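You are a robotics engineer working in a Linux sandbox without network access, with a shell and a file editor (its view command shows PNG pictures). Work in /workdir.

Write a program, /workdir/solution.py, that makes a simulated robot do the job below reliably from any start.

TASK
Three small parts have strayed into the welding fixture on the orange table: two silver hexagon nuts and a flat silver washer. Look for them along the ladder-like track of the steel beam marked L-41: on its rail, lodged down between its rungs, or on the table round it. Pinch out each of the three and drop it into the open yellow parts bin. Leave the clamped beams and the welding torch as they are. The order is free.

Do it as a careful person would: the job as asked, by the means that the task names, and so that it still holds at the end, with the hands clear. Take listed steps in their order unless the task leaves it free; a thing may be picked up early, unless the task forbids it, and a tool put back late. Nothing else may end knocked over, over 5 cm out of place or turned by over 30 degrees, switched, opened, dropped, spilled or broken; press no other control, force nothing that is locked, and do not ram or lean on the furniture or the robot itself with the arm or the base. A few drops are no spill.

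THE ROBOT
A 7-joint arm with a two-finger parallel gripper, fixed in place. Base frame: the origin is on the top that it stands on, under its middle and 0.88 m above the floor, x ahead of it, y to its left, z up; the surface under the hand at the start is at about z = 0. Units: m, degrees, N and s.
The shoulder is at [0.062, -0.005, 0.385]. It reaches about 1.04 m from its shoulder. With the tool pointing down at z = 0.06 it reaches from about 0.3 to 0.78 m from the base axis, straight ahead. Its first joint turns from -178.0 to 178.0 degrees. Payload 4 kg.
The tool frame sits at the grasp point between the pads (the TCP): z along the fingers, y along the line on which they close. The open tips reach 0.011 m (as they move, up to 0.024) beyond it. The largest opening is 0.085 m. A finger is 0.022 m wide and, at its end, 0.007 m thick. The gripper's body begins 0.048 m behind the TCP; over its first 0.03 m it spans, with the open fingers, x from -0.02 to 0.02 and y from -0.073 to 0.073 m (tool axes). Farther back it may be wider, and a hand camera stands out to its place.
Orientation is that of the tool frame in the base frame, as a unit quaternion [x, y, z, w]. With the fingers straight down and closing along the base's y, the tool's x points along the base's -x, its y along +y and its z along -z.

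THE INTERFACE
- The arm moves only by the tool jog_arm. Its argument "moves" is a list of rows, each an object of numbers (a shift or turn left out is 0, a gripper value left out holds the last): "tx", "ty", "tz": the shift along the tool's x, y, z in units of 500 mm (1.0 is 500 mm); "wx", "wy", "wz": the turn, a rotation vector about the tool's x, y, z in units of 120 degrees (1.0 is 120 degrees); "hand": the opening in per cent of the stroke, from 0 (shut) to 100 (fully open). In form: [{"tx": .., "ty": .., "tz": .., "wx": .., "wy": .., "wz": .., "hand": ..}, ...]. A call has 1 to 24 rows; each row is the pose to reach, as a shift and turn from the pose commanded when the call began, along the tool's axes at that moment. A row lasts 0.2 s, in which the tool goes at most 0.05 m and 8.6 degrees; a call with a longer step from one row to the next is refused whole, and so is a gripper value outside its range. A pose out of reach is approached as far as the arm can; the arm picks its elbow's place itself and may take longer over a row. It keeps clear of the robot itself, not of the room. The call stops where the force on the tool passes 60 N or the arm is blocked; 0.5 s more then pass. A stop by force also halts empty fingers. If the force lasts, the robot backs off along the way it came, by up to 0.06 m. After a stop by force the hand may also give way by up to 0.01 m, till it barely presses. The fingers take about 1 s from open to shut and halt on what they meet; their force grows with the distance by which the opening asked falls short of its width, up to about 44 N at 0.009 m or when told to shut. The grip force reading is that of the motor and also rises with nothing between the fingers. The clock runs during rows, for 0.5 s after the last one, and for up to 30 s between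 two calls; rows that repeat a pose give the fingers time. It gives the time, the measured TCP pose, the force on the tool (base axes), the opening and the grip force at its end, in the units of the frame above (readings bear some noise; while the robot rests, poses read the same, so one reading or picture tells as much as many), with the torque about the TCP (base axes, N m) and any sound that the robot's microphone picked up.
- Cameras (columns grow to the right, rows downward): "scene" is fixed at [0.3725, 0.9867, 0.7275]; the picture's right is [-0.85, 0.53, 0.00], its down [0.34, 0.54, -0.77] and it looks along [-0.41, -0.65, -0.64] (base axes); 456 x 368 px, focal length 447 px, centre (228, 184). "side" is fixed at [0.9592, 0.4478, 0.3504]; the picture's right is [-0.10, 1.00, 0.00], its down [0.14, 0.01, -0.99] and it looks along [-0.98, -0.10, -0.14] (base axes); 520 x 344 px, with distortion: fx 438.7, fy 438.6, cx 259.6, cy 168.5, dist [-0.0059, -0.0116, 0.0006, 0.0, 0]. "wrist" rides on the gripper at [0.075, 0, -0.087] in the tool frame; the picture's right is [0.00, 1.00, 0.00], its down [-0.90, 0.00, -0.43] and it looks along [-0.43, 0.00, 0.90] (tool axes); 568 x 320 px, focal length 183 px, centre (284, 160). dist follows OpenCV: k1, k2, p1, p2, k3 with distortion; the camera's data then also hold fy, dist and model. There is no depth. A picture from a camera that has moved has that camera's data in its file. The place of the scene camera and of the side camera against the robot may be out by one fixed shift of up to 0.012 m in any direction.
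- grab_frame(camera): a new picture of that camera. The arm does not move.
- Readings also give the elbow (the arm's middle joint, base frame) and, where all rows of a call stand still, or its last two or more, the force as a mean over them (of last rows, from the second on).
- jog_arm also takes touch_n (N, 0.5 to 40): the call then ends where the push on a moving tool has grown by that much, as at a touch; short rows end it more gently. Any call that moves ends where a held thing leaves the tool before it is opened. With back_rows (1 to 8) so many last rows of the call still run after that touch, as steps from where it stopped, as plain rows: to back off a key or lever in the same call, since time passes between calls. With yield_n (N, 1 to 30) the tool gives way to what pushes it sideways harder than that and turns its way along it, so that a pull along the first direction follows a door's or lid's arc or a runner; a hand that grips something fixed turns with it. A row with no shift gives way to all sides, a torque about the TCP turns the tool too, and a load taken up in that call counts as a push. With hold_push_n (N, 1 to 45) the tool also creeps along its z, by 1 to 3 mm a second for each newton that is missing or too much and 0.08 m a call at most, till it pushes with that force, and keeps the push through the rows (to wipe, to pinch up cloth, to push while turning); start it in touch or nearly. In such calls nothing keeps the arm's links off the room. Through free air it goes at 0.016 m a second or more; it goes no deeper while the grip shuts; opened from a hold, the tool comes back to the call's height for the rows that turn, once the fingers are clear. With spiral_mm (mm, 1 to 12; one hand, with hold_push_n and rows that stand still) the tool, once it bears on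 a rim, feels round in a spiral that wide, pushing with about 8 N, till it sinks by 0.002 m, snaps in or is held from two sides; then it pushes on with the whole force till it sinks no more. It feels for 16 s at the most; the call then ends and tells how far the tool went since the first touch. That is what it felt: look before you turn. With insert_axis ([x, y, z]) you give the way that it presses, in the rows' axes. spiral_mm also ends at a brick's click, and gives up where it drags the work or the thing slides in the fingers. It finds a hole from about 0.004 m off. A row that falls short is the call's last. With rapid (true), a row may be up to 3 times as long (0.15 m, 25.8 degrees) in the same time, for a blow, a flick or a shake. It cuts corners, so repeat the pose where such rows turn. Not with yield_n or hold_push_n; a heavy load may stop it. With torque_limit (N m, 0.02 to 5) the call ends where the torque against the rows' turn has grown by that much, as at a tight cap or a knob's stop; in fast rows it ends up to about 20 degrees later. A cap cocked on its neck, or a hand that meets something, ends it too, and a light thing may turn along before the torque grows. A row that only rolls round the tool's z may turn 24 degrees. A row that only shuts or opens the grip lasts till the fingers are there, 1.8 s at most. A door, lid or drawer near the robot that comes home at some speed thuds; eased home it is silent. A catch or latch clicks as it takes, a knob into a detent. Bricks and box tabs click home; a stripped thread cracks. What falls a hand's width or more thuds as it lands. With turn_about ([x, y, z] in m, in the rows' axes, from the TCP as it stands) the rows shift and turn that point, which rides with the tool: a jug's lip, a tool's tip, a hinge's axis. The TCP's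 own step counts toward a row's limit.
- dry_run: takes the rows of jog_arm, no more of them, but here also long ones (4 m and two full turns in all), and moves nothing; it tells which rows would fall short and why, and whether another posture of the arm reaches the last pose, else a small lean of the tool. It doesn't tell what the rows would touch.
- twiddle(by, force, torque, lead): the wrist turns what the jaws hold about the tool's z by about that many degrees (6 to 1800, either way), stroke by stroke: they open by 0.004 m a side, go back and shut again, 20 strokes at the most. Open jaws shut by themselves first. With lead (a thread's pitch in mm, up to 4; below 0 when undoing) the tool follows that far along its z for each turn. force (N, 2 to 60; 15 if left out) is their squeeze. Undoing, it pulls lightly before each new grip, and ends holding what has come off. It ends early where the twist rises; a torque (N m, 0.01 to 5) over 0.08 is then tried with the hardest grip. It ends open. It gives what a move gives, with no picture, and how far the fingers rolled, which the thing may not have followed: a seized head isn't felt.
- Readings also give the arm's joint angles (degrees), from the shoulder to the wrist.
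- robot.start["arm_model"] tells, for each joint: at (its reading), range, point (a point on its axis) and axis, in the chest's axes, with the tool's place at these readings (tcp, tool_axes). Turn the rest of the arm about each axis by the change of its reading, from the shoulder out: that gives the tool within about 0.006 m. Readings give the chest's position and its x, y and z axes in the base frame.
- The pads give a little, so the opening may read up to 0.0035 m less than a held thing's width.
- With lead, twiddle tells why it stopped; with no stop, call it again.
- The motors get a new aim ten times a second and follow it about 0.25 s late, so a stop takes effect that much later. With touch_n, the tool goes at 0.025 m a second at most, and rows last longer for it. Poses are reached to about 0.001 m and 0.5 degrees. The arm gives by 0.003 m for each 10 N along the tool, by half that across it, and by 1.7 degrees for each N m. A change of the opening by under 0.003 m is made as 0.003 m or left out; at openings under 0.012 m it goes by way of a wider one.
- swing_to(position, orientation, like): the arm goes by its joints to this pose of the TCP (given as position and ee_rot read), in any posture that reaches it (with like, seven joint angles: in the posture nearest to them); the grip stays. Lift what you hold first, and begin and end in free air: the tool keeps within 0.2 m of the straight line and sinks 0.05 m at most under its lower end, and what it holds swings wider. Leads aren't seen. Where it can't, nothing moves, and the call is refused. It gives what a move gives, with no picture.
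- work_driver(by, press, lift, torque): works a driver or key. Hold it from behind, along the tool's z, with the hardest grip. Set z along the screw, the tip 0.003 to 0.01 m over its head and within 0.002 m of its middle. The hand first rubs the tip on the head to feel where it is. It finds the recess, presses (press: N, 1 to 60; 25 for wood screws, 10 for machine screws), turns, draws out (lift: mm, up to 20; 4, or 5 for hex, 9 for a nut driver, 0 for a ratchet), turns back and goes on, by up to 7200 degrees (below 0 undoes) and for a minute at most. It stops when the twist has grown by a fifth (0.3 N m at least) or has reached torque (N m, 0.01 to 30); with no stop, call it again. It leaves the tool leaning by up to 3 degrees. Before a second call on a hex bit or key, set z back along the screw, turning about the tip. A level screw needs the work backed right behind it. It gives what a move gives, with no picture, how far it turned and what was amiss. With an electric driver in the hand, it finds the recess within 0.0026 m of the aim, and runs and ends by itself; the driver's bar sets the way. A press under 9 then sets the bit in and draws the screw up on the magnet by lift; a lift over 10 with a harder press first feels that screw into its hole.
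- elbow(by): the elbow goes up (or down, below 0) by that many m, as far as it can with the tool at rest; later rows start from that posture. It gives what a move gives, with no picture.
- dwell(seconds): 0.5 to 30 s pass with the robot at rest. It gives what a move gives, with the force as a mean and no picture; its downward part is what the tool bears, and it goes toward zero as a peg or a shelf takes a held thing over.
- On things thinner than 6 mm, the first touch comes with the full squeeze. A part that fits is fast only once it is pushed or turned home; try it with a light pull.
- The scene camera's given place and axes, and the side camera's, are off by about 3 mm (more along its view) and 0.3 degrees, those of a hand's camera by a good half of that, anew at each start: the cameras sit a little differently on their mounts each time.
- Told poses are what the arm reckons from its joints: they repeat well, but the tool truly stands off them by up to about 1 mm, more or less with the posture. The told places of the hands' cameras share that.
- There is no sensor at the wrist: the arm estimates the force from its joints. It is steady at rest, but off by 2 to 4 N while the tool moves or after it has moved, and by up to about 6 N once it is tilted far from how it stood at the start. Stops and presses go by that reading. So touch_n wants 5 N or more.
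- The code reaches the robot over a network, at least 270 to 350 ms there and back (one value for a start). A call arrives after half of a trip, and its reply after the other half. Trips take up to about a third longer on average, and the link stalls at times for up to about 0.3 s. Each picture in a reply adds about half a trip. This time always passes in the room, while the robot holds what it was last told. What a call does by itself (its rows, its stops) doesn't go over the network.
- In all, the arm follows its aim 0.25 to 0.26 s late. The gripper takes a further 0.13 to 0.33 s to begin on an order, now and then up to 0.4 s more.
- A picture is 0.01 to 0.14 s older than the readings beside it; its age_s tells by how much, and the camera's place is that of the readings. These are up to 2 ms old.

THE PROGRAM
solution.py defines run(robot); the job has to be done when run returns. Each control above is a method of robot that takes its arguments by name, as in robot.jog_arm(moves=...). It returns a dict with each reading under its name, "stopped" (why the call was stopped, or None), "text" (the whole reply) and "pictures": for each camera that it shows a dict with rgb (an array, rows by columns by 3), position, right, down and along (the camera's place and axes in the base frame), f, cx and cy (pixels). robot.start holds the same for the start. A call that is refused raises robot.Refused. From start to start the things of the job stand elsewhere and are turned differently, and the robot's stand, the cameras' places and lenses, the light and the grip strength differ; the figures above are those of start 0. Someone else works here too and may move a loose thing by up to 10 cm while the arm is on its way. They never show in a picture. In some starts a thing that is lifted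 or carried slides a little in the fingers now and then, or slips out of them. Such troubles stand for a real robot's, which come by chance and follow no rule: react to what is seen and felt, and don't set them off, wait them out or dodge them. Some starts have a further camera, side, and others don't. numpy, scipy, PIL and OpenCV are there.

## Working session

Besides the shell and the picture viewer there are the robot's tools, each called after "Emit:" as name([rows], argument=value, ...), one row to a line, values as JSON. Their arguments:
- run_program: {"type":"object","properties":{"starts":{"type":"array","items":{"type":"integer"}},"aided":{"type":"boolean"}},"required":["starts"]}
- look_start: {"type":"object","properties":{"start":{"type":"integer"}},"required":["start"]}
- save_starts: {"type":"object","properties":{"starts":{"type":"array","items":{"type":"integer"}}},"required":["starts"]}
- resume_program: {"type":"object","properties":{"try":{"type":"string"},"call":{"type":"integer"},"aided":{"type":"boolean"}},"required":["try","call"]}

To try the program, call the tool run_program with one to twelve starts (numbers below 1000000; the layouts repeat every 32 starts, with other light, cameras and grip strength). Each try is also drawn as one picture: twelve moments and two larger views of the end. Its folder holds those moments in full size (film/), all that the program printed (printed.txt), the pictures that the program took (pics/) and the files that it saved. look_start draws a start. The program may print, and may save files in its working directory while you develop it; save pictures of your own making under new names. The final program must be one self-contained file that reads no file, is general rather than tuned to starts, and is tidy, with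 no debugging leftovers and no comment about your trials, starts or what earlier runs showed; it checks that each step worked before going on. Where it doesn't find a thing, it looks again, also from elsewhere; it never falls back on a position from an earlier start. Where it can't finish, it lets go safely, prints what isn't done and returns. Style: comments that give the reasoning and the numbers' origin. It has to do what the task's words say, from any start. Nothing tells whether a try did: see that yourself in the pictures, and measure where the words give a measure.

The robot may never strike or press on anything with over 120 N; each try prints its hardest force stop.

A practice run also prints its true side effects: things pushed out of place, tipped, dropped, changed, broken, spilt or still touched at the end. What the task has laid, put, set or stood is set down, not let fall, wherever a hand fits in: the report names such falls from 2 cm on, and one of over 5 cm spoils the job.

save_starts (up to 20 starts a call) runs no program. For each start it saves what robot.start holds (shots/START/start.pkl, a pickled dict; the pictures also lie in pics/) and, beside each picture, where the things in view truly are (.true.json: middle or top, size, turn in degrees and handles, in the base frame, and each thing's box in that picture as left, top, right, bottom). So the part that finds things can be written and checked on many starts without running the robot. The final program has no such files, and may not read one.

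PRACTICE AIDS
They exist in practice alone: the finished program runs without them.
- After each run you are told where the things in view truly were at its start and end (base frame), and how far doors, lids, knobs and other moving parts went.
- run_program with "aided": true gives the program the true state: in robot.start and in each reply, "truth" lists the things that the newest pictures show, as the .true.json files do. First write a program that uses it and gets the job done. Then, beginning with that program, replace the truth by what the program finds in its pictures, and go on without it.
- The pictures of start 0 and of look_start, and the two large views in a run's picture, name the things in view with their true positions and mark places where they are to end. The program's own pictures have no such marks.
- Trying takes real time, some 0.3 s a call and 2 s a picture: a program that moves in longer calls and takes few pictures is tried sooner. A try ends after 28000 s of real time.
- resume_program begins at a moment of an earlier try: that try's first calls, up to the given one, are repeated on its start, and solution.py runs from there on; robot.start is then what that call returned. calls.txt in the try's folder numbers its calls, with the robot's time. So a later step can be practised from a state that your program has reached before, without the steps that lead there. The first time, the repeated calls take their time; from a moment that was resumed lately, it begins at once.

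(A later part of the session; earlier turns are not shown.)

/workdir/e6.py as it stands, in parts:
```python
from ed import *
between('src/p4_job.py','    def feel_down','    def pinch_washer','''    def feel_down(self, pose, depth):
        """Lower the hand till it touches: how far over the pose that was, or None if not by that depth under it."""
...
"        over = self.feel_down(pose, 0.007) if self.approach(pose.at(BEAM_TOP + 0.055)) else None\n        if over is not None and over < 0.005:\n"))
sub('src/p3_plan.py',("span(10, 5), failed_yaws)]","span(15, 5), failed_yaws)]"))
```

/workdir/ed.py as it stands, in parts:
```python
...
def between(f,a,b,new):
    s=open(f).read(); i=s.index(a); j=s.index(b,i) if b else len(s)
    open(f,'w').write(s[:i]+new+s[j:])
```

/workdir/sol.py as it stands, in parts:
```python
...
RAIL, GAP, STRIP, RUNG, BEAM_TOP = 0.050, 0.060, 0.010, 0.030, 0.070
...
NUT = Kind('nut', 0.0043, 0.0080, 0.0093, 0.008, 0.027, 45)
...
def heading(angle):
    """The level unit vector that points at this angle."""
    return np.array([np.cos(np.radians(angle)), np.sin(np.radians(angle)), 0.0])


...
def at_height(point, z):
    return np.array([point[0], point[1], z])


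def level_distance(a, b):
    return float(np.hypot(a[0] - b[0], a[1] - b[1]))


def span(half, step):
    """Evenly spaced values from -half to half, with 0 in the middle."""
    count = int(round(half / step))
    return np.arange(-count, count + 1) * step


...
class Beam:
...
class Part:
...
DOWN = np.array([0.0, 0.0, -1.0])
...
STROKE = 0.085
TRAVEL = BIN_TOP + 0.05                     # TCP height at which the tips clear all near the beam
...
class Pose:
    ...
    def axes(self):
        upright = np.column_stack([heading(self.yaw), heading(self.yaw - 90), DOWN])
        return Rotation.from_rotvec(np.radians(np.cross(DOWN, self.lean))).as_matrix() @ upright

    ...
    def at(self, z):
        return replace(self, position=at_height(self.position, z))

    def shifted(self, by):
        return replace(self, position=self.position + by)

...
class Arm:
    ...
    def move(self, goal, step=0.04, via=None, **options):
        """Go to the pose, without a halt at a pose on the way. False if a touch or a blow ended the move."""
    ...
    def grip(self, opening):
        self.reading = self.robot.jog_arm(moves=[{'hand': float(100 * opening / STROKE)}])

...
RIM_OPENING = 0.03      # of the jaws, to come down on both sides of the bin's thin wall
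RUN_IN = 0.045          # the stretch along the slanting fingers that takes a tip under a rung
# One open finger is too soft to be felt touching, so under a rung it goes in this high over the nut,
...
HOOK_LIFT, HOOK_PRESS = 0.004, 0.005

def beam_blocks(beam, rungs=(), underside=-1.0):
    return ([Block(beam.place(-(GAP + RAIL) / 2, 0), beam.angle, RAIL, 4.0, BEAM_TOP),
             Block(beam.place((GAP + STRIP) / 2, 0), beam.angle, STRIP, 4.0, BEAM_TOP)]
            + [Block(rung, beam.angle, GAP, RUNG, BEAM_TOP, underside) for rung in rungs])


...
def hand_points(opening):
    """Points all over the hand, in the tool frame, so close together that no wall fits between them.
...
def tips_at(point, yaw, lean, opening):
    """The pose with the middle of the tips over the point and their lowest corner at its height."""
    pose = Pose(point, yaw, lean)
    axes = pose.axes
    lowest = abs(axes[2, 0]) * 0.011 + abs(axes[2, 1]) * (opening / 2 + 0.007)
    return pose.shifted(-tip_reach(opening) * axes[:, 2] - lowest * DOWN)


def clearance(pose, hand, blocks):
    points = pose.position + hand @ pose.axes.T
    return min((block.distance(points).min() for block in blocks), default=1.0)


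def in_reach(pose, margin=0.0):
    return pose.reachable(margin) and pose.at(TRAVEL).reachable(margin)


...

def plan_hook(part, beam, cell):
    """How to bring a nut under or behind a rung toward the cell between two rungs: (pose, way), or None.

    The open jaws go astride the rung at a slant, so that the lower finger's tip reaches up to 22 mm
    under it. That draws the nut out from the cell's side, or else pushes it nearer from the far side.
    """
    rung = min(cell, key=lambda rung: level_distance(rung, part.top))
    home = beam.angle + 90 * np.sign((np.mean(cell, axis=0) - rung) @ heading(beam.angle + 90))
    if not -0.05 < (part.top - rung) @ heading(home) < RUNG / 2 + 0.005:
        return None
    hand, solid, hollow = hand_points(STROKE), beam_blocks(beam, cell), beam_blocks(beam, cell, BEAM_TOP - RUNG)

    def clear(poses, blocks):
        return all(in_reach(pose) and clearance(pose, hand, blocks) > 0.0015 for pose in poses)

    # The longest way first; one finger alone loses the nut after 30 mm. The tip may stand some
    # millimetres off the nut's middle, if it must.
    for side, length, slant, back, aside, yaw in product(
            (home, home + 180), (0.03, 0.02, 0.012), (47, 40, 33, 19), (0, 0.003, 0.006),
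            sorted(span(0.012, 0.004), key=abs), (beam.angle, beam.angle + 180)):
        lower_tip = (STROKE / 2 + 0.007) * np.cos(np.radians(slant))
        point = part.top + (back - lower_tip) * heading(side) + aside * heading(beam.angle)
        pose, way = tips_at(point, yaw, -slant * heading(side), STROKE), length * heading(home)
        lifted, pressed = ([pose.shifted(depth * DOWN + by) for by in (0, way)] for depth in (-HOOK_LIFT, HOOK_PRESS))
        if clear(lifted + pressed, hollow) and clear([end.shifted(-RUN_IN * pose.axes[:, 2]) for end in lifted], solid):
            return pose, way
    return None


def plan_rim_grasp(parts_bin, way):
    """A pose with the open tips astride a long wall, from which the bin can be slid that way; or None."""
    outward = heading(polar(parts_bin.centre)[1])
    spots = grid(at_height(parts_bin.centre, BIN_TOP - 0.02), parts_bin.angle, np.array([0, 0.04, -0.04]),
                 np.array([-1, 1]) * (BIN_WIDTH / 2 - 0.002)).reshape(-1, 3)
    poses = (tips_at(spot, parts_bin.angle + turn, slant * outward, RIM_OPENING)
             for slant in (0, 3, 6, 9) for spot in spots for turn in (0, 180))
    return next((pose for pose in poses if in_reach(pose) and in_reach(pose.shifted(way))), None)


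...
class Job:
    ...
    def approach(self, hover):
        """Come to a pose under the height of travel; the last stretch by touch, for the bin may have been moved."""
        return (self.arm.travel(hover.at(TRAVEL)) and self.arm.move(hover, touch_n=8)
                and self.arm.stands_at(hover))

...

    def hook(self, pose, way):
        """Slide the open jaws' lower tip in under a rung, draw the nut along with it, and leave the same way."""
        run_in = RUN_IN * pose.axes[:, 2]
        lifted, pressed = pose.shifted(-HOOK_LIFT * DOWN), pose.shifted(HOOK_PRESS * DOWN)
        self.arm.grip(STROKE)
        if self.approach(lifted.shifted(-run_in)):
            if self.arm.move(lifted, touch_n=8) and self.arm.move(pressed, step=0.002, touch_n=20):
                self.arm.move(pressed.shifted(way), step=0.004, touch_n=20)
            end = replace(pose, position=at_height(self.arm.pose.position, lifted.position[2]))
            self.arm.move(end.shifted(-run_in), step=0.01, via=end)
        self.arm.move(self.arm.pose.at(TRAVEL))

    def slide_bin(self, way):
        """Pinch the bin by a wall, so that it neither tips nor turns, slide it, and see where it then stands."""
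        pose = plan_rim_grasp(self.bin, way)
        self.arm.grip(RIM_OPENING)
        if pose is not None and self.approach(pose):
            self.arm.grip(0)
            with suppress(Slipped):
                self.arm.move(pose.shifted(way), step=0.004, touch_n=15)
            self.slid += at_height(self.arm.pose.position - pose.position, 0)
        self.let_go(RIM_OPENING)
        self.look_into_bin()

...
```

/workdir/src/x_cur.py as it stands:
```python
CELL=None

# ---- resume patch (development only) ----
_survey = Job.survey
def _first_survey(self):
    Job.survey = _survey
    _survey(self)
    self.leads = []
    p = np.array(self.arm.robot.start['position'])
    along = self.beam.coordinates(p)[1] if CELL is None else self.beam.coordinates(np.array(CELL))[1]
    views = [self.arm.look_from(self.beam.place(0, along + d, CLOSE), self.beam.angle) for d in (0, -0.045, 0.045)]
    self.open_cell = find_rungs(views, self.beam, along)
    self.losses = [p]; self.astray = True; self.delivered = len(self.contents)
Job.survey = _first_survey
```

Emit:
resume_program(try="026_start75", call=75, aided=true)

```text
start 75: the program ran to its end; ended at 475 s after 166 calls; force stops 0; side effects: none; picture: runs/030_start75/film.png
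truly, at the start (base frame, m): nut middle [0.235, 0.4, 0.004], turned -90.0 degrees; parts bin middle [0.022, 0.607, 0.063], turned 13.0 degrees; nut middle [0.202, 0.565, 0.074], turned -90.0 degrees; washer middle [0.192, 0.265, 0.071], turned -90.0 degrees; side pusher pad middle [0.657, 0.165, 0.05], slid to 0.001 (shut -0.022, open 0.003); side pusher pad middle [0.307, 0.165, 0.05], slid to 0.001 (shut -0.022, open 0.003); steel beam workpiece middle [0.572, 0.415, 0.045], turned -90.0 degrees; welding torch middle [0.369, -0.013, 0.016], turned -50.0 degrees; welding torch trigger middle [0.38, 0.025, 0.017], slid to -0.0 (shut 0.0, open 0.004)
truly, at the end (base frame, m): nut middle [0.034, 0.624, 0.008], turned 98.0 degrees; parts bin middle [0.022, 0.607, 0.063], turned 13.0 degrees; washer middle [0.021, 0.606, 0.005], turned -76.0 degrees; steel beam workpiece middle [0.222, 0.415, 0.045], turned -90.0 degrees; side pusher pad middle [0.307, 0.625, 0.05], slid to 0.001 (shut -0.022, open 0.003); side pusher pad middle [0.307, 0.165, 0.05], slid to 0.001 (shut -0.022, open 0.003); steel beam workpiece middle [0.572, 0.415, 0.045], turned -90.0 degrees
truly, parts that move: side pusher pad slides from -22 (shut) to 3 (open) mm: 1 at the start, 1 to 1 on the way, 1 at the end; welding torch trigger slides from 0 (shut) to 4 (open) mm: -0 at the start, -0 to -0 on the way, -0 at the end; toggle clamp arm turns from -3 (shut) to 78 (open) degrees: -0.1 at the start, -0.1 to -0.1 on the way, -0.1 at the end; clamp piston rod slides from -4 (shut) to 50 (open) mm: -0.1 at the start, -0.1 to -0.1 on the way, -0.1 at the end
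Reaching under a rung for the nut.
Reaching under a rung for the nut.
Drawing the nut into the open.
Drawing the nut into the open.
All three parts were put into the bin, where only 2 can be told apart.
```

```bash
cd /workdir && cat lg.sh; grep -n "plan_hook\|^hook\|^drag\|^peer\|plan_drag\|^pick\|^deliver\|parts_in_bin\|find_rungs" runs/030_start75/log.txt | cut -c1-260; grep "pic " runs/030_start75/log.txt | cut -c1-220 | awk '{ $2="";$3=""; print}' | uniq | head -60
```

```text
#!/bin/bash
# lg.sh run start from to : log without plain jogs; truth only where it changes
python3 - "$@" <<'P'
import sys,re
a=sys.argv; out=[]; last=None; lastb=None
for l in open(f'runs/{a[1]}_start{a[2]}/log.txt').read().split('\n'):
    if re.match(r'   jog \d+ \d+ \{\}  t .*\]  $',l): continue
    if l.startswith('   pic'):
        t=l.split(' ',6)[6]
        if t==last: continue
        last=t
    if l.startswith(('fit_beam','fit_bin','plan_release','feel_down')) and 'v' not in a[5:]: continue
    if l.startswith('   jog'):
        l=re.sub(r' \[[-\d, ]+\] (?!F)',' ',l); l=re.sub(r'ose now lies on the row.*','TOUCH',l); l=re.sub(r'; the commanded.*one','',l)
    l=re.sub(r"'(position|kind|score|centre|top)': ","",l).replace("'","").replace(', ',' ')
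    l=re.sub(r'(\d\d\.\d)\d+',r'\1',l); l=re.sub(r' \d+\.\ds$','',l)
    out.append(l.strip())
print('\n'.join(f'{i} {l[:230]}' for i,l in enumerate(out) if int(a[3])<=i<=int(a[4])))
P
12:parts_in_bin [[0.0327, 0.5667, 0.008], [0.0223, 0.6051, 0.008]] 0.0s
32:find_rungs [[0.2408, 0.3006, 0.0], [0.2408, 0.4696, 0.0]] 0.0s
60:peer [{'kind': 'nut', 'top': [0.2495, 0.4646, 0.008], 'score': 0.0}, [[0.2408, 0.3006, 0.0], [0.2408, 0.4696, 0.0]]] 20.7s
61:plan_hook [{'position': [0.2495, 0.4903, 0.0517], 'yaw': 0.0, 'lean': [-0.0, 47.0, -0.0]}, [0.0, -0.03, 0.0]] 0.0s
70:hook None 15.7s
98:peer [{'kind': 'nut', 'top': [0.249, 0.4637, 0.008], 'score': 0.0}, [[0.2408, 0.3006, 0.0], [0.2408, 0.4696, 0.0]]] 16.3s
99:plan_hook [{'position': [0.249, 0.4894, 0.0517], 'yaw': 0.0, 'lean': [-0.0, 47.0, -0.0]}, [0.0, -0.03, 0.0]] 0.0s
108:hook None 13.8s
121:find_rungs [[0.2412, 0.3041, 0.0], [0.2419, 0.4711, 0.0]] 0.0s
122:plan_hook None 0.0s
125:plan_drag [{'position': [0.2482, 0.4331, 0.0319], 'yaw': -0.25, 'lean': [0.1527, 34.9997, 0.0]}, [-0.0001, -0.02, 0.0]] 10.6s
136:drag None 25.0s
146:find_rungs [[0.2407, 0.3037, 0.0], [0.2414, 0.4707, 0.0]] 0.0s
147:plan_hook None 0.0s
150:plan_drag [{'position': [0.2477, 0.4288, 0.029], 'yaw': -0.25, 'lean': [0.0611, 13.9999, 0.0]}, [-0.0092, -0.0338, 0.0]] 1.3s
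160:drag None 19.1s
170:find_rungs [[0.2407, 0.3032, 0.0], [0.2414, 0.4702, 0.0]] 0.0s
171:plan_hook None 0.0s
181:pick True 8.3s
193:deliver True 12.6s
197:parts_in_bin [[0.0324, 0.5682, 0.008], [0.027, 0.6139, 0.008]] 0.0s
204:parts_in_bin [[0.0328, 0.568, 0.008], [0.027, 0.6136, 0.008]] 0.0s
pic   [('nut', [0.249, 0.467, 0.004], 0), ('par', [0.022, 0.607, 0.063], 0), ('nut', [0.032, 0.568, 0.008], 0), ('was', [0.022, 0.606, 0.005], 0)]
pic   [('nut', [0.249, 0.467, 0.004], 0), ('par', [0.022, 0.607, 0.063], 0), ('was', [0.022, 0.606, 0.005], 0)]
pic   [('nut', [0.249, 0.467, 0.004], 0), ('par', [0.022, 0.607, 0.063], 0), ('nut', [0.032, 0.568, 0.008], 0), ('was', [0.022, 0.606, 0.005], 0)]
pic   [('nut', [0.249, 0.467, 0.004], 0), ('par', [0.022, 0.607, 0.063], 0), ('was', [0.022, 0.606, 0.005], 0)]
pic   [('nut', [0.249, 0.467, 0.004], 0), ('par', [0.022, 0.607, 0.063], 0), ('nut', [0.032, 0.568, 0.008], 0), ('was', [0.022, 0.606, 0.005], 0)]
pic   [('nut', [0.249, 0.467, 0.004], 0), ('par', [0.022, 0.607, 0.063], 0), ('was', [0.022, 0.606, 0.005], 0)]
pic   [('nut', [0.249, 0.467, 0.004], 0), ('par', [0.022, 0.607, 0.063], 0), ('nut', [0.032, 0.568, 0.008], 0), ('was', [0.022, 0.606, 0.005], 0)]
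pic   [('nut', [0.249, 0.467, 0.004], 0), ('par', [0.022, 0.607, 0.063], 0), ('was', [0.022, 0.606, 0.005], 0)]
pic   [('nut', [0.249, 0.463, 0.004], 0), ('par', [0.022, 0.607, 0.063], 0), ('was', [0.022, 0.606, 0.005], 0)]
pic   [('nut', [0.249, 0.463, 0.004], 0), ('par', [0.022, 0.607, 0.063], 0), ('nut', [0.032, 0.568, 0.008], 0), ('was', [0.022, 0.606, 0.005], 0)]
pic   [('nut', [0.249, 0.463, 0.004], 0), ('par', [0.022, 0.607, 0.063], 0), ('was', [0.022, 0.606, 0.005], 0)]
pic   [('nut', [0.249, 0.463, 0.004], 0), ('par', [0.022, 0.607, 0.063], 0), ('nut', [0.032, 0.568, 0.008], 0), ('was', [0.022, 0.606, 0.005], 0)]
pic   [('nut', [0.249, 0.463, 0.004], 0), ('par', [0.022, 0.607, 0.063], 0), ('was', [0.022, 0.606, 0.005], 0)]
pic   [('nut', [0.248, 0.448, 0.004], 0), ('par', [0.022, 0.607, 0.063], 0), ('was', [0.022, 0.606, 0.005], 0)]
pic   [('nut', [0.248, 0.429, 0.004], 0), ('par', [0.022, 0.607, 0.063], 0), ('was', [0.022, 0.606, 0.005], 0)]
pic   [('nut', [0.248, 0.429, 0.004], 0), ('par', [0.022, 0.607, 0.063], 0), ('nut', [0.032, 0.568, 0.008], 0), ('was', [0.022, 0.606, 0.005], 0)]
pic   [('nut', [0.248, 0.429, 0.004], 0), ('par', [0.022, 0.607, 0.063], 0), ('was', [0.022, 0.606, 0.005], 0)]
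pic   [('nut', [0.242, 0.401, 0.004], 0), ('par', [0.022, 0.607, 0.063], 0), ('was', [0.022, 0.606, 0.005], 0)]
pic   [('nut', [0.242, 0.401, 0.004], 0), ('par', [0.022, 0.607, 0.063], 0), ('nut', [0.032, 0.568, 0.008], 0), ('was', [0.022, 0.606, 0.005], 0)]
pic   [('nut', [0.242, 0.401, 0.004], 0), ('par', [0.022, 0.607, 0.063], 0), ('was', [0.022, 0.606, 0.005], 0)]
pic   [('nut', [0.032, 0.647, 0.154], 14), ('par', [0.022, 0.607, 0.063], 0), ('nut', [0.032, 0.568, 0.008], 0), ('was', [0.022, 0.606, 0.005], 0)]
pic   [('nut', [0.032, 0.647, 0.114], 14), ('par', [0.022, 0.607, 0.063], 0), ('nut', [0.032, 0.568, 0.008], 0), ('was', [0.022, 0.606, 0.005], 0)]
pic   [('nut', [0.034, 0.624, 0.008], 0), ('par', [0.022, 0.607, 0.063], 0), ('nut', [0.032, 0.568, 0.008], 0), ('was', [0.021, 0.606, 0.005], 0)]
pic   [('nut', [0.034, 0.624, 0.008], 0), ('par', [0.022, 0.607, 0.063], 0), ('was', [0.021, 0.606, 0.005], 0)]
pic   [('nut', [0.034, 0.624, 0.008], 0), ('par', [0.022, 0.607, 0.063], 0), ('nut', [0.032, 0.568, 0.008], 0), ('was', [0.021, 0.606, 0.005], 0)]
pic   [('nut', [0.034, 0.624, 0.008], 0), ('par', [0.022, 0.607, 0.063], 0), ('was', [0.021, 0.606, 0.005], 0)]
```

```bash
cd /workdir && ./lg.sh 019 54 0 90 | cut -c1-200 | sed -n 1,70p; ls runs/019_start54; grep -i "truly" runs/019_start54/*.txt | cut -c1-600
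```

```text
0 pic 3 #0 []
1 parts_in_bin []
2 sightings [{nut [0.204 0.619 0.078] 104.9} {nut [0.2388 0.5014 0.078] 45.3}]
3 sightings [{nut [0.2373 0.4541 0.008] 140.5} {nut [0.2037 0.6197 0.078] 113.0} {washer [0.1941 0.3197 0.0725] 67.1}]
4 sightings [{nut [0.2371 0.4535 0.008] 146.0} {washer [0.1939 0.3191 0.0725] 107.4}]
5 sightings [{washer [0.1942 0.3188 0.0725] 103.3} {nut [0.2386 0.4028 0.078] 86.1}]
6 sightings [{nut [0.2369 0.4537 0.008] 174.4} {washer [0.1937 0.3181 0.0725] 101.0}]
7 measure [{washer [0.1913 0.3158 0.0736] 103.4} [-0.0027 0.0027] [. . . .]]
8 plan_grasp {[0.1913 0.3158 0.0935] yaw: 0.0 lean: [0.0 0.0 0.0]}
9 jog 24 1 {} 32.0 t 49.0 [0.2655 0.295 0.1833] F [-0.2 0.9 -1.9] 0.0316 0.0
10 jog 26 1 {touch_n: 8}  t 55.4 [0.1915 0.3155 0.1619] F [0.9 0.9 -1.9] 0.0316 0.1
11 jog 28 2 {touch_n: 8}  t 59.2 [0.1908 0.3162 0.1001] F [-1.6 0.0 -0.3] 0.0316 0.1
12 jog 29 12 {touch_n: 5}  t 62.2 [0.191 0.3162 0.0936] F [0.7 0.3 0.3] 0.0316 0.0 TOUCH
13 jog 30 1 {} 23.3 t 63.6 [0.1912 0.3161 0.0941] F [2.2 -0.5 2.8] 0.0239 0.4
14 dwell 31 0.0239 0.5
15 dwell 32 0.0239 0.4
16 jog 33 1 {} 28.0 t 67.5 [0.191 0.3154 0.0936] F [1.6 -0.5 1.1] 0.0279 0.2
17 jog 34 1 {} 23.1 t 68.9 [0.192 0.3156 0.0943] F [-0.9 1.4 1.1] 0.0239 3.5
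18 dwell 35 0.0239 4.0
19 dwell 36 0.0239 3.7
20 pick True
21 jog 39 1 {touch_n: 6}  t 80.2 [-0.0037 0.7763 0.1355] F [-0.3 -0.9 -2.1] 0.0239 3.6
22 jog 41 2 {touch_n: 6}  t 84.4 [-0.0032 0.7765 0.0675] F [-0.6 1.1 -0.4] 0.0239 3.3
23 jog 42 1 {} 32.0 t 85.8 [-0.0032 0.7766 0.0678] F [-0.7 1.2 -0.2] 0.0316 0.0
24 deliver True
25 parts_in_bin [[-0.004 0.7821 0.008]]
26 sightings [{nut [0.2351 0.4508 0.008] 166.1}]
27 sightings [{nut [0.2353 0.4507 0.008] 164.8}]
28 measure [{nut [0.2349 0.4507 0.0067] 166.9} [0.0 -0.0001] [. . .]]
29 find_rungs [-0.0966 0.0744]
30 plan_grasp {[0.2349 0.4487 0.0256] yaw: 0.0 lean: [-0.0 5.0 0.0]}
31 jog 54 1 {} 27.0 t 103.8 [0.1601 0.4959 0.1816] F [-1.0 -2.5 -1.4] 0.0267 0.1
32 jog 56 2 {touch_n: 8}  t 108.8 [0.2349 0.4489 0.1248] F [-0.1 -0.1 0.7] 0.0267 0.1
33 jog 58 3 {touch_n: 8}  t 113.9 [0.2348 0.4484 0.0315] F [-2.9 1.3 0.1] 0.0267 0.1
34 jog 59 11 {touch_n: 5}  t 116.6 [0.2354 0.4492 0.0253] F [0.5 -1.7 -0.9] 0.0267 0.0 TOUCH
35 jog 60 1 {} 0.0 t 118.3 [0.2352 0.4492 0.0256] F [2.0 -0.7 0.4] 0.0189 43.6
36 pick True
37 jog 61 20 {}  t 120.1 [0.2344 0.4481 0.1644] F [0.1 -0.4 -0.6] 0.0 35.9 ng left the tool
38 parts_in_bin [[-0.0041 0.7824 0.008]]
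39 sightings []
40 sightings [{nut [0.2019 0.6152 0.078] 114.8}]
41 sightings [{nut [0.2024 0.6157 0.078] 102.8} {nut [0.2468 0.5413 0.008] 99.4}]
42 measure [{nut [0.2011 0.616 0.0776] 112.0} [-0.0 -0.0001] [. . .]]
43 plan_grasp {[0.2011 0.616 0.0939] yaw: 0.0 lean: [0.0 0.0 0.0]}
44 jog 74 1 {} 27.0 t 139.4 [0.1275 0.66 0.1828] F [0.9 0.5 0.4] 0.0267 0.0
45 jog 76 1 {touch_n: 8}  t 141.9 [0.2021 0.6159 0.1686] F [-0.9 1.2 -1.3] 0.0267 0.0
46 jog 78 2 {touch_n: 8}  t 146.0 [0.2014 0.616 0.0992] F [-0.6 1.1 -1.3] 0.0267 0.2
47 jog 79 11 {touch_n: 5}  t 148.7 [0.2013 0.616 0.0939] F [-1.3 -0.2 1.3] 0.0267 0.1 TOUCH
48 jog 80 1 {} 0.0 t 150.3 [0.2013 0.6163 0.0944] F [-0.5 2.3 2.2] 0.0189 43.7
49 pick True
50 jog 83 2 {touch_n: 6}  t 157.2 [-0.023 0.7396 0.135] F [-1.2 0.8 -0.2] 0.0189 43.5
51 jog 85 2 {touch_n: 6}  t 160.9 [-0.0234 0.7396 0.0787] F [-0.6 0.4 -0.2] 0.0189 43.5
52 jog 86 1 {} 27.0 t 162.4 [-0.0233 0.7396 0.0788] F [-0.6 0.4 0.0] 0.0276 0.2
53 deliver True
54 parts_in_bin [[-0.0108 0.7753 0.008]]
55 sightings [{nut [0.2471 0.5406 0.008] 101.9}]
56 sightings [{nut [0.2469 0.5414 0.008] 98.5}]
57 measure [{nut [0.2476 0.5412 0.0097] 81.9} [-0.0 -0.0] [. .]]
58 find_rungs [-0.0189 0.1831]
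59 plan_grasp None
60 plan_drag None
61 parts_in_bin [[-0.0109 0.7752 0.008]]
62 sightings [{nut [0.2474 0.5404 0.008] 85.3}]
63 sightings []
64 sightings []
65 sightings []
66 sightings []
67 sightings []
68 sightings []
69 sightings []
calls.txt
film
film.png
log.txt
pics
printed.txt
rec.pkl
solution.py
```

Emit:
resume_program(try="019_start54", call=61, aided=true)

```text
start 54: the program ran to its end; ended at 505 s after 167 calls; force stops 0; side effects: none; picture: runs/031_start54/film.png
truly, at the start (base frame, m): nut middle [0.235, 0.45, 0.004], turned -90.0 degrees; parts bin middle [-0.008, 0.751, 0.063], turned -151.0 degrees; nut middle [0.202, 0.615, 0.074], turned -90.0 degrees; washer middle [0.192, 0.315, 0.071], turned -90.0 degrees; steel beam workpiece middle [0.222, 0.465, 0.045], turned -90.0 degrees; side pusher pad middle [0.307, 0.215, 0.05], slid to 0.001 (shut -0.022, open 0.003)
truly, at the end (base frame, m): nut middle [0.248, 0.54, 0.004], turned 99.0 degrees; parts bin middle [-0.008, 0.751, 0.063], turned -151.0 degrees; nut middle [-0.024, 0.749, 0.008], turned -61.0 degrees; washer middle [-0.003, 0.782, 0.005], turned -60.0 degrees; side pusher pad middle [0.307, 0.215, 0.05], slid to 0.001 (shut -0.022, open 0.003); steel beam workpiece middle [0.222, 0.465, 0.045], turned -90.0 degrees; steel beam workpiece middle [0.572, 0.465, 0.045], turned -90.0 degrees; welding torch trigger middle [0.38, 0.075, 0.017], slid to -0.0 (shut 0.0, open 0.004); welding torch middle [0.369, 0.037, 0.016], turned -50.0 degrees; side pusher pad middle [0.657, 0.215, 0.05], slid to 0.001 (shut -0.022, open 0.003); side pusher pad middle [0.307, 0.675, 0.05], slid to 0.001 (shut -0.022, open 0.003)
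truly, parts that move: side pusher pad slides from -22 (shut) to 3 (open) mm: 1 at the start, 1 to 1 on the way, 1 at the end; welding torch trigger slides from 0 (shut) to 4 (open) mm: -0 at the start, -0 to -0 on the way, -0 at the end; toggle clamp arm turns from -3 (shut) to 78 (open) degrees: -0.1 at the start, -0.1 to -0.1 on the way, -0.1 at the end; side pusher valve lever turns from -50 (shut) to 50 (open) degrees: 50 at the start, 50 to 50 on the way, 50 at the end; clamp piston rod slides from -4 (shut) to 50 (open) mm: -0.1 at the start, -0.1 to -0.1 on the way, -0.1 at the end
The hand has no room at the nut.
The hand has no room at the nut.
The hand has no room at the nut.
The hand has no room at the nut.
The hand has no room at the nut.
The hand has no room at the nut.
The hand has no room at the nut.
Not done: only 2 of the three parts are known to be in the bin.
```

```bash
cd /workdir && grep -n "plan_hook\|^hook\|^drag\|^peer\|plan_drag\|^pick\|^deliver\|parts_in_bin\|find_rungs\|^measure" runs/031_start54/log.txt | cut -c1-260 | head -30
```

```text
12:parts_in_bin [[-0.0049, 0.7861, 0.008]] 0.0s
32:find_rungs [[0.2429, 0.3532, 0.0], [0.2429, 0.5242, 0.0]] 0.0s
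60:peer [{'kind': 'nut', 'top': [0.2508, 0.5431, 0.008], 'score': 0.0}, [[0.2429, 0.3532, 0.0], [0.2429, 0.5242, 0.0]]] 16.4s
61:plan_hook None 0.3s
64:plan_drag None 14.7s
68:parts_in_bin [[-0.0052, 0.7861, 0.008]] 0.0s
91:measure [{'kind': 'nut', 'top': [0.2012, 0.6159, 0.0789], 'score': 109.8484}, [-0.0024, 0.0028], ['.', '.', '.', '.']] 0.1s
103:pick True 14.0s
115:deliver True 15.9s
119:parts_in_bin [[-0.0037, 0.7824, 0.008], [-0.0253, 0.7501, 0.008]] 0.0s
127:measure [{'kind': 'nut', 'top': [0.2478, 0.5412, 0.005], 'score': 87.1453}, [0.0, 0.0], ['.', '.']] 0.1s
129:find_rungs [[0.2408, 0.5202, 0.0], [0.2417, 0.7212, 0.0]] 0.0s
130:plan_hook None 0.3s
133:plan_drag None 13.7s
161:peer [{'kind': 'nut', 'top': [0.2484, 0.5401, 0.008], 'score': 0.0}, [[0.2429, 0.3532, 0.0], [0.2429, 0.5242, 0.0]]] 19.3s
162:plan_hook None 0.3s
165:plan_drag None 14.0s
169:parts_in_bin [[-0.0036, 0.7826, 0.008], [-0.0249, 0.7501, 0.008]] 0.0s
189:measure [{'kind': 'nut', 'top': [0.2481, 0.541, 0.0096], 'score': 91.0913}, [-0.0, 0.0], ['.', '.']] 0.1s
191:find_rungs [[0.2409, 0.52, 0.0], [0.2409, 0.722, 0.0]] 0.0s
192:plan_hook None 0.3s
195:plan_drag None 13.8s
223:peer [{'kind': 'nut', 'top': [0.2478, 0.5402, 0.008], 'score': 0.0}, [[0.2429, 0.3532, 0.0], [0.2429, 0.5242, 0.0]]] 17.2s
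224:plan_hook None 0.3s
227:plan_drag None 13.4s
231:parts_in_bin [[-0.004, 0.7829, 0.008], [-0.0251, 0.7503, 0.008]] 0.0s
251:measure [{'kind': 'nut', 'top': [0.2478, 0.5412, 0.0101], 'score': 85.9678}, [-0.0, -0.0], ['.', '.']] 0.1s
253:find_rungs [[0.2403, 0.5203, 0.0], [0.2412, 0.7213, 0.0]] 0.0s
254:plan_hook None 0.3s
257:plan_drag None 13.3s
```

```bash
cd /workdir && cat > /tmp/t.py <<'EOF'
import sys; sys.path.insert(0,'/workdir')
from sol import *
beam=Beam(np.array([0.242,0.45,0]),0.0,1)
cell=[np.array([0.242,0.352,0]),np.array([0.242,0.520,0])]
part=Part(NUT,np.array([0.248,0.540,0.008]),0)
hand, solid, hollow = hand_points(STROKE), beam_blocks(beam, cell), beam_blocks(beam, cell, BEAM_TOP - RUNG)
side=90;home=-90
for slant in (0,5,10,14,19,24,28,33,40):
  for length in (0.012,0.02,0.03):
    back=0;aside=-0.004*0
    lower_tip = (STROKE / 2 + 0.007) * np.cos(np.radians(slant))
    point = part.top + (back - lower_tip) * heading(side) -0.004*heading(0)
    out=[]
    for yaw in (0,180):
        pose, way = tips_at(point, yaw, -slant * heading(side), STROKE), length * heading(home)
        lifted, pressed = ([pose.shifted(depth * DOWN + by) for by in (0, way)] for depth in (-HOOK_LIFT, HOOK_PRESS))
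        outs=[end.shifted(-RUN_IN * pose.axes[:, 2]) for end in lifted]
        out.append(([round(1000*clearance(p,hand,hollow),1) for p in lifted+pressed],[round(1000*clearance(p,hand,solid),1) for p in outs],[int(in_reach(p)) for p in lifted+pressed+outs]))
    print(slant,length,out[0], out[1][2])
EOF
python3 /tmp/t.py
```

```text
0 0.012 ([np.float64(-2.0), np.float64(-14.0), np.float64(-5.0), np.float64(-13.0)], [np.float64(-2.0), np.float64(-13.0)], [1, 1, 1, 1, 1, 1]) [1, 1, 1, 1, 1, 1]
0 0.02 ([np.float64(-2.0), np.float64(-8.0), np.float64(-5.0), np.float64(-8.0)], [np.float64(-2.0), np.float64(-13.0)], [1, 1, 1, 1, 1, 1]) [1, 1, 1, 1, 1, 1]
0 0.03 ([np.float64(-2.0), np.float64(-8.0), np.float64(-5.0), np.float64(-5.0)], [np.float64(-2.0), np.float64(-6.0)], [1, 1, 1, 1, 1, 1]) [1, 1, 1, 1, 1, 1]
5 0.012 ([np.float64(0.6), np.float64(-10.3), np.float64(-3.5), np.float64(-9.8)], [np.float64(1.9), np.float64(-10.1)], [1, 1, 1, 1, 1, 1]) [1, 1, 1, 1, 1, 1]
5 0.02 ([np.float64(0.6), np.float64(-11.7), np.float64(-3.5), np.float64(-12.6)], [np.float64(1.9), np.float64(-11.9)], [1, 1, 1, 1, 1, 1]) [1, 1, 1, 1, 1, 1]
5 0.03 ([np.float64(0.6), np.float64(-7.3), np.float64(-3.5), np.float64(-3.3)], [np.float64(1.9), np.float64(-8.9)], [1, 1, 1, 1, 1, 1]) [1, 1, 1, 1, 1, 1]
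10 0.012 ([np.float64(3.3), np.float64(-7.6), np.float64(-2.6), np.float64(-5.6)], [np.float64(5.9), np.float64(-6.1)], [1, 1, 1, 1, 1, 1]) [1, 1, 1, 1, 1, 1]
10 0.02 ([np.float64(3.3), np.float64(-14.6), np.float64(-2.6), np.float64(-12.5)], [np.float64(5.9), np.float64(-12.5)], [1, 1, 1, 1, 1, 1]) [1, 1, 1, 1, 1, 1]
10 0.03 ([np.float64(3.3), np.float64(-6.4), np.float64(-2.6), np.float64(-7.5)], [np.float64(5.9), np.float64(-12.8)], [1, 1, 1, 1, 1, 1]) [1, 1, 1, 1, 1, 1]
14 0.012 ([np.float64(5.0), np.float64(-5.1), np.float64(0.3), np.float64(-3.6)], [np.float64(9.1), np.float64(-2.9)], [1, 1, 1, 1, 1, 1]) [1, 1, 1, 1, 1, 1]
14 0.02 ([np.float64(5.0), np.float64(-11.6), np.float64(0.3), np.float64(-10.2)], [np.float64(9.1), np.float64(-10.9)], [1, 1, 1, 1, 1, 1]) [1, 1, 1, 1, 1, 1]
14 0.03 ([np.float64(5.0), np.float64(-9.7), np.float64(0.3), np.float64(-11.3)], [np.float64(9.1), np.float64(-14.1)], [1, 1, 1, 1, 1, 1]) [1, 1, 1, 1, 1, 1]
19 0.012 ([np.float64(6.9), np.float64(-2.6), np.float64(1.2), np.float64(-2.0)], [np.float64(13.0), np.float64(1.0)], [1, 1, 1, 1, 1, 1]) [1, 1, 1, 1, 1, 1]
19 0.02 ([np.float64(6.9), np.float64(-8.3), np.float64(1.2), np.float64(-6.0)], [np.float64(13.0), np.float64(-7.0)], [1, 1, 1, 1, 1, 1]) [1, 1, 1, 1, 1, 1]
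19 0.03 ([np.float64(6.9), np.float64(-12.1), np.float64(1.2), np.float64(-13.7)], [np.float64(13.0), np.float64(-13.0)], [1, 1, 1, 1, 1, 1]) [1, 1, 1, 1, 1, 1]
24 0.012 ([np.float64(9.0), np.float64(-1.2), np.float64(3.7), np.float64(0.4)], [np.float64(15.4), np.float64(4.9)], [1, 1, 1, 1, 1, 1]) [1, 1, 1, 1, 1, 1]
24 0.02 ([np.float64(9.0), np.float64(-6.8), np.float64(3.7), np.float64(-4.2)], [np.float64(15.4), np.float64(-3.1)], [1, 1, 1, 1, 1, 1]) [1, 1, 1, 1, 1, 1]
24 0.03 ([np.float64(9.0), np.float64(-13.2), np.float64(3.7), np.float64(-9.7)], [np.float64(15.4), np.float64(-13.1)], [1, 1, 1, 1, 1, 1]) [1, 1, 1, 1, 1, 1]
28 0.012 ([np.float64(10.3), np.float64(0.9), np.float64(6.3), np.float64(1.6)], [np.float64(15.2), np.float64(7.9)], [1, 1, 1, 1, 1, 1]) [1, 1, 1, 1, 1, 1]
28 0.02 ([np.float64(10.3), np.float64(-4.3), np.float64(6.3), np.float64(-3.1)], [np.float64(15.2), np.float64(-0.1)], [1, 1, 1, 1, 1, 1]) [1, 1, 1, 1, 1, 1]
28 0.03 ([np.float64(10.3), np.float64(-11.5), np.float64(6.3), np.float64(-8.6)], [np.float64(15.2), np.float64(-10.1)], [1, 1, 1, 1, 1, 1]) [1, 1, 1, 1, 1, 1]
33 0.012 ([np.float64(9.7), np.float64(3.5), np.float64(8.5), np.float64(2.3)], [np.float64(14.7), np.float64(11.6)], [1, 1, 1, 1, 1, 1]) [1, 1, 1, 1, 1, 1]
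33 0.02 ([np.float64(9.7), np.float64(-1.3), np.float64(8.5), np.float64(1.1)], [np.float64(14.7), np.float64(3.6)], [1, 1, 1, 1, 1, 1]) [1, 1, 1, 1, 1, 1]
33 0.03 ([np.float64(9.7), np.float64(-8.0), np.float64(8.5), np.float64(-4.7)], [np.float64(14.7), np.float64(-6.4)], [1, 1, 1, 1, 1, 1]) [1, 1, 1, 1, 1, 1]
40 0.012 ([np.float64(8.7), np.float64(6.0), np.float64(8.5), np.float64(6.4)], [np.float64(14.0), np.float64(14.0)], [0, 0, 0, 0, 0, 0]) [0, 0, 0, 0, 0, 0]
40 0.02 ([np.float64(8.7), np.float64(0.5), np.float64(8.5), np.float64(2.3)], [np.float64(14.0), np.float64(8.6)], [0, 1, 0, 1, 0, 0]) [0, 1, 0, 1, 0, 0]
40 0.03 ([np.float64(8.7), np.float64(-4.1), np.float64(8.5), np.float64(-0.5)], [np.float64(14.0), np.float64(-1.4)], [0, 1, 0, 1, 0, 0]) [0, 1, 0, 1, 0, 0]
```

```bash
cd /workdir && cat > /tmp/e.py <<'EOF'
from ed import *
between('src/p3_plan.py','def plan_hook','def plan_rim_grasp','''def plan_hook(part, beam, cell):
    """How to bring a nut under or behind a rung toward the cell between two rungs: (pose, way), or None.

    The open jaws go astride the rung at a slant, so that the lower finger's tip reaches up to 22 mm
    under it. From the cell's side that tip presses on the nut and draws it out. If it can't get so
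    far, it comes down behind the nut from the other side and pushes it nearer.
    """
    rung = min(cell, key=lambda rung: level_distance(rung, part.top))
    home = beam.angle + 90 * np.sign((np.mean(cell, axis=0) - rung) @ heading(beam.angle + 90))
    if not -0.05 < (part.top - rung) @ heading(home) < RUNG / 2 + 0.005:
        return None
    hand, solid, hollow = hand_points(STROKE), beam_blocks(beam, cell), beam_blocks(beam, cell, BEAM_TOP - RUNG)

    def clear(poses, blocks):
        return all(in_reach(pose) and clearance(pose, hand, blocks) > 0.0015 for pose in poses)

    # One open finger is too soft to be felt touching, so the tip goes to a fixed 5 mm under the nut's
    # top; twice that would tip the nut up. It loses the nut after 30 mm.
    low = part.top + 0.005 * DOWN
    for side, backs in ((home, (0, 0.003, 0.006)), (home + 180, (2 * NUT.outer,))):
        for length, slant, back, aside, yaw in product(
                (0.03, 0.024, 0.018, 0.012), (47, 40, 33, 26, 19), backs,
                sorted(span(0.012, 0.004), key=abs), (beam.angle, beam.angle + 180)):
            lower_tip = (STROKE / 2 + 0.007) * np.cos(np.radians(slant))
            point = low + (back - lower_tip) * heading(side) + aside * heading(beam.angle)
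            pose, way = tips_at(point, yaw, -slant * heading(side), STROKE), length * heading(home)
            ends = [pose, pose.shifted(way)]
            lifted = [end.shifted(-HOOK_LIFT * DOWN) for end in ends]
            outside = [end.shifted(-RUN_IN * pose.axes[:, 2]) for end in lifted]
            if clear(ends + lifted, hollow) and clear(outside, solid):
                return pose, way
    return None


''')
between('src/p3_plan.py','RUN_IN = 0.045','\n\ndef beam_blocks','''RUN_IN = 0.045          # the stretch along the slanting fingers that takes a tip under a rung ...
HOOK_LIFT = 0.009       # ... so far over the tip's place of work that it passes over the nut
''')
between('src/p4_job.py','    def hook(','    def slide_bin','''    def hook(self, pose, way):
        """Slide the open jaws' lower tip in under a rung, take the nut along with it, and leave the same way."""
        lifted, run_in = pose.shifted(-HOOK_LIFT * DOWN), RUN_IN * pose.axes[:, 2]
        self.arm.grip(STROKE)
        if self.approach(lifted.shifted(-run_in)):
            if self.arm.move(lifted, touch_n=8):
                self.arm.move(pose, step=0.002, touch_n=20)
                self.arm.move(pose.shifted(way), step=0.004, touch_n=20)
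            end = replace(pose, position=at_height(self.arm.pose.position, lifted.position[2]))
            self.arm.move(end.shifted(-run_in), step=0.01, via=end)
        self.arm.move(self.arm.pose.at(TRAVEL))

''')
EOF
PYTHONPATH=. python3 /tmp/e.py; ./build.sh dev src/x_cur.py; awk 'length>120' sol.py
cat > /tmp/t.py <<'EOF'
import sys; sys.path.insert(0,'/workdir')
from sol import *
for y0 in (0.40,0.45,0.5):
  beam=Beam(np.array([0.242,y0,0]),0.0,1)
  cell=[np.array([0.242,y0-0.098,0]),np.array([0.242,y0+0.072,0])]
  for r,sg in ((cell[1],1),(cell[0],-1)):
    s=''
    for d in np.arange(-0.02,0.051,0.005):
        part=Part(NUT,np.array([0.248,r[1]+sg*d,0.008]),0)
        h=plan_hook(part,beam,cell)
        s+=' %d:'%round(d*1000)+('-' if h is None else '%d/%d'%(round(sg*h[0].lean[1]),round(1000*np.linalg.norm(h[1]))))
    print(y0,sg,s)
EOF
python3 /tmp/t.py
```

```text
0.4 1  -20:- -15:47/30 -10:47/30 -5:47/30 0:47/30 5:47/30 10:47/30 15:-33/24 20:-33/30 25:-33/30 30:-33/30 35:-19/30 40:-19/30 45:- 50:-
0.4 -1  -20:- -15:47/30 -10:47/30 -5:47/30 0:47/30 5:47/30 10:47/30 15:- 20:-19/12 25:-19/18 30:-19/24 35:-19/30 40:-19/30 45:- 50:-
0.45 1  -20:- -15:47/30 -10:47/30 -5:47/30 0:47/30 5:47/30 10:47/30 15:-26/18 20:-26/24 25:-26/30 30:-26/30 35:-19/30 40:-19/30 45:- 50:-
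0.45 -1  -20:- -15:47/30 -10:47/30 -5:47/30 0:47/30 5:47/30 10:47/30 15:-33/24 20:-33/30 25:-26/30 30:-26/30 35:-19/30 40:-19/30 45:- 50:-
0.5 1  -20:- -15:47/30 -10:47/30 -5:47/30 0:47/30 5:47/30 10:47/30 15:- 20:-19/12 25:-19/18 30:-19/24 35:-19/30 40:- 45:- 50:-
0.5 -1  -20:- -15:47/30 -10:47/30 -5:47/30 0:47/30 5:47/30 10:47/30 15:-40/30 20:-40/30 25:-40/30 30:-33/30 35:-19/30 40:-19/30 45:- 50:-
```

Emit:
resume_program(try="019_start54", call=61, aided=true)

```text
start 54: the program ran to its end; ended at 762 s after 352 calls; force stops 0; side effects: none; picture: runs/032_start54/film.png
truly, at the start (base frame, m): nut middle [0.235, 0.45, 0.004], turned -90.0 degrees; parts bin middle [-0.008, 0.751, 0.063], turned -151.0 degrees; nut middle [0.202, 0.615, 0.074], turned -90.0 degrees; washer middle [0.192, 0.315, 0.071], turned -90.0 degrees; steel beam workpiece middle [0.222, 0.465, 0.045], turned -90.0 degrees; side pusher pad middle [0.307, 0.215, 0.05], slid to 0.001 (shut -0.022, open 0.003)
truly, at the end (base frame, m): nut middle [0.049, 0.767, 0.008], turned 151.0 degrees; parts bin middle [-0.008, 0.751, 0.063], turned -151.0 degrees; nut middle [-0.026, 0.748, 0.008], turned -90.0 degrees; washer middle [-0.003, 0.782, 0.005], turned -60.0 degrees; steel beam workpiece middle [0.222, 0.465, 0.045], turned -90.0 degrees; side pusher pad middle [0.307, 0.675, 0.05], slid to 0.001 (shut -0.022, open 0.003)
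truly, parts that move: side pusher pad slides from -22 (shut) to 3 (open) mm: 1 at the start, 1 to 1 on the way, 1 at the end; clamp piston rod slides from -4 (shut) to 50 (open) mm: -0.1 at the start, -0.1 to -0.1 on the way, -0.1 at the end; toggle clamp arm turns from -3 (shut) to 78 (open) degrees: -0.1 at the start, -0.1 to -0.1 on the way, -0.1 at the end; side pusher valve lever turns from -50 (shut) to 50 (open) degrees: 50 at the start, 50 to 50 on the way, 50 at the end; welding torch trigger slides from 0 (shut) to 4 (open) mm: -0 at the start, -0 to -0 on the way, -0 at the end
Reaching under a rung for the nut.
The nut slipped out of the fingers.
Reaching under a rung for the nut.
Reaching under a rung for the nut.
Reaching under a rung for the nut.
Reaching under a rung for the nut.
Reaching under a rung for the nut.
Reaching under a rung for the nut.
Reaching under a rung for the nut.
The hand has no room at the nut.
Reaching under a rung for the nut.
Drawing the nut into the open.
Done: both nuts and the washer lie in the bin.
```

```bash
cd /workdir && cat > hk.py <<'EOF'
import sys,re
last=None
for l in open(f'runs/{sys.argv[1]}/log.txt'):
    l=l.rstrip()
    if l.startswith('   pic'):
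        ns=re.findall(r"\('(?:nut|was)', \[([^\]]*)\], (\w+)",l)
        ns=[n for n in ns if not (float(n[0].split(',')[2])>0.0045 and float(n[0].split(',')[2])<0.02 and n[1]=='0')]
        if ns and ns!=last: print('   true',ns); last=ns
    elif l.startswith(('plan_hook','peer','plan_drag','pick','deliver','measure','plan_bin')):
        l=re.sub(r"'(position|kind|score|centre|top|yaw|lean)': ","",l).replace("'","").replace(', ',' ')
        print(l[:130])
    elif l.startswith('   jog') and 'row' in l and len(sys.argv)>2: print(l[:130])
EOF
python3 hk.py 032_start54
```

```text
   true [('0.248, 0.54, 0.004', '180'), ('0.202, 0.615, 0.074', '0')]
peer [{nut [0.2507 0.5423 0.008] 0.0} [[0.2429 0.3532 0.0] [0.2429 0.5252 0.0]]] 17.8s
plan_hook [{[0.2507 0.5213 0.0346] 0.0 [-0.0 -26.0 -0.0]} [0.0 -0.024 0.0]] 0.3s
   true [('0.249, 0.521, 0.004', '180'), ('0.202, 0.615, 0.074', '0')]
measure [{nut [0.2011 0.6159 0.0784] 110.1877} [-0.0026 0.0028] [. . . .]] 0.1s
pick True 11.5s
   true [('0.249, 0.521, 0.004', '180'), ('-0.024, 0.745, 0.155', '8')]
   true [('0.249, 0.521, 0.004', '180'), ('-0.024, 0.744, 0.116', '8')]
   true [('0.249, 0.521, 0.004', '180')]
peer [{nut [0.2473 0.5247 0.008] 0.0} [[0.2429 0.3532 0.0] [0.2429 0.5252 0.0]]] 16.0s
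plan_hook [{[0.2473 0.5504 0.0467] 0.0 [-0.0 47.0 -0.0]} [0.0 -0.03 0.0]] 0.0s
peer [{nut [0.249 0.5249 0.008] 0.0} [[0.2429 0.3532 0.0] [0.2429 0.5252 0.0]]] 18.5s
plan_hook [{[0.249 0.5506 0.0467] 0.0 [-0.0 47.0 -0.0]} [0.0 -0.03 0.0]] 0.0s
peer [{nut [0.2493 0.5252 0.008] 0.0} [[0.2429 0.3532 0.0] [0.2429 0.5252 0.0]]] 17.5s
plan_hook [{[0.2493 0.5509 0.0467] 0.0 [-0.0 47.0 -0.0]} [0.0 -0.03 0.0]] 0.0s
peer [{nut [0.249 0.5235 0.008] 0.0} [[0.2429 0.3532 0.0] [0.2429 0.5252 0.0]]] 20.4s
plan_hook [{[0.249 0.5492 0.0467] 0.0 [-0.0 47.0 -0.0]} [0.0 -0.03 0.0]] 0.0s
peer [{nut [0.2489 0.5237 0.008] 0.0} [[0.2429 0.3532 0.0] [0.2429 0.5252 0.0]]] 17.8s
plan_hook [{[0.2489 0.5494 0.0467] 0.0 [-0.0 47.0 -0.0]} [0.0 -0.03 0.0]] 0.0s
peer [{nut [0.2489 0.523 0.008] 0.0} [[0.2429 0.3532 0.0] [0.2429 0.5252 0.0]]] 17.2s
plan_hook [{[0.2489 0.5487 0.0467] 0.0 [-0.0 47.0 -0.0]} [0.0 -0.03 0.0]] 0.0s
peer [{nut [0.2496 0.5232 0.008] 0.0} [[0.2429 0.3532 0.0] [0.2429 0.5252 0.0]]] 13.7s
peer [{nut [0.248 0.5197 0.008] 0.0} [[0.2429 0.3532 0.0] [0.2429 0.5252 0.0]]] 13.3s
plan_hook [{[0.248 0.5454 0.0467] 0.0 [-0.0 47.0 -0.0]} [0.0 -0.03 0.0]] 0.0s
   true [('0.246, 0.505, 0.004', '180')]
measure [{nut [0.2459 0.5037 0.0145] 138.2677} [0.0 -0.0] [. .]] 0.1s
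plan_bin_slide None 0.0s
plan_drag None 12.5s
peer [{nut [0.2461 0.5075 0.008] 0.0} [[0.2429 0.3532 0.0] [0.2429 0.5252 0.0]]] 14.0s
plan_hook [{[0.2461 0.543 0.0392] 0.0 [-0.0 33.0 -0.0]} [0.0 -0.03 0.0]] 0.0s
   true [('0.245, 0.488, 0.004', '180')]
measure [{nut [0.2451 0.4876 0.0077] 175.5764} [0.0 -0.0] [. . .]] 0.1s
plan_hook None 0.0s
plan_bin_slide None 0.0s
plan_drag [{[0.2451 0.4822 0.0327] 0.0 [-0.0 28.0 0.0]} [-0.0 -0.035 0.0]] 2.2s
   true [('0.245, 0.458, 0.004', '180')]
measure [{nut [0.2447 0.4583 0.0074] 171.8141} [-0.0 -0.0] [. . .]] 0.1s
plan_hook None 0.0s
pick True 6.5s
   true [('-0.043, 0.778, 0.154', '172')]
   true [('-0.043, 0.778, 0.114', '172')]
deliver True 10.4s
   true [('0.049, 0.767, 0.008', '180')]
```

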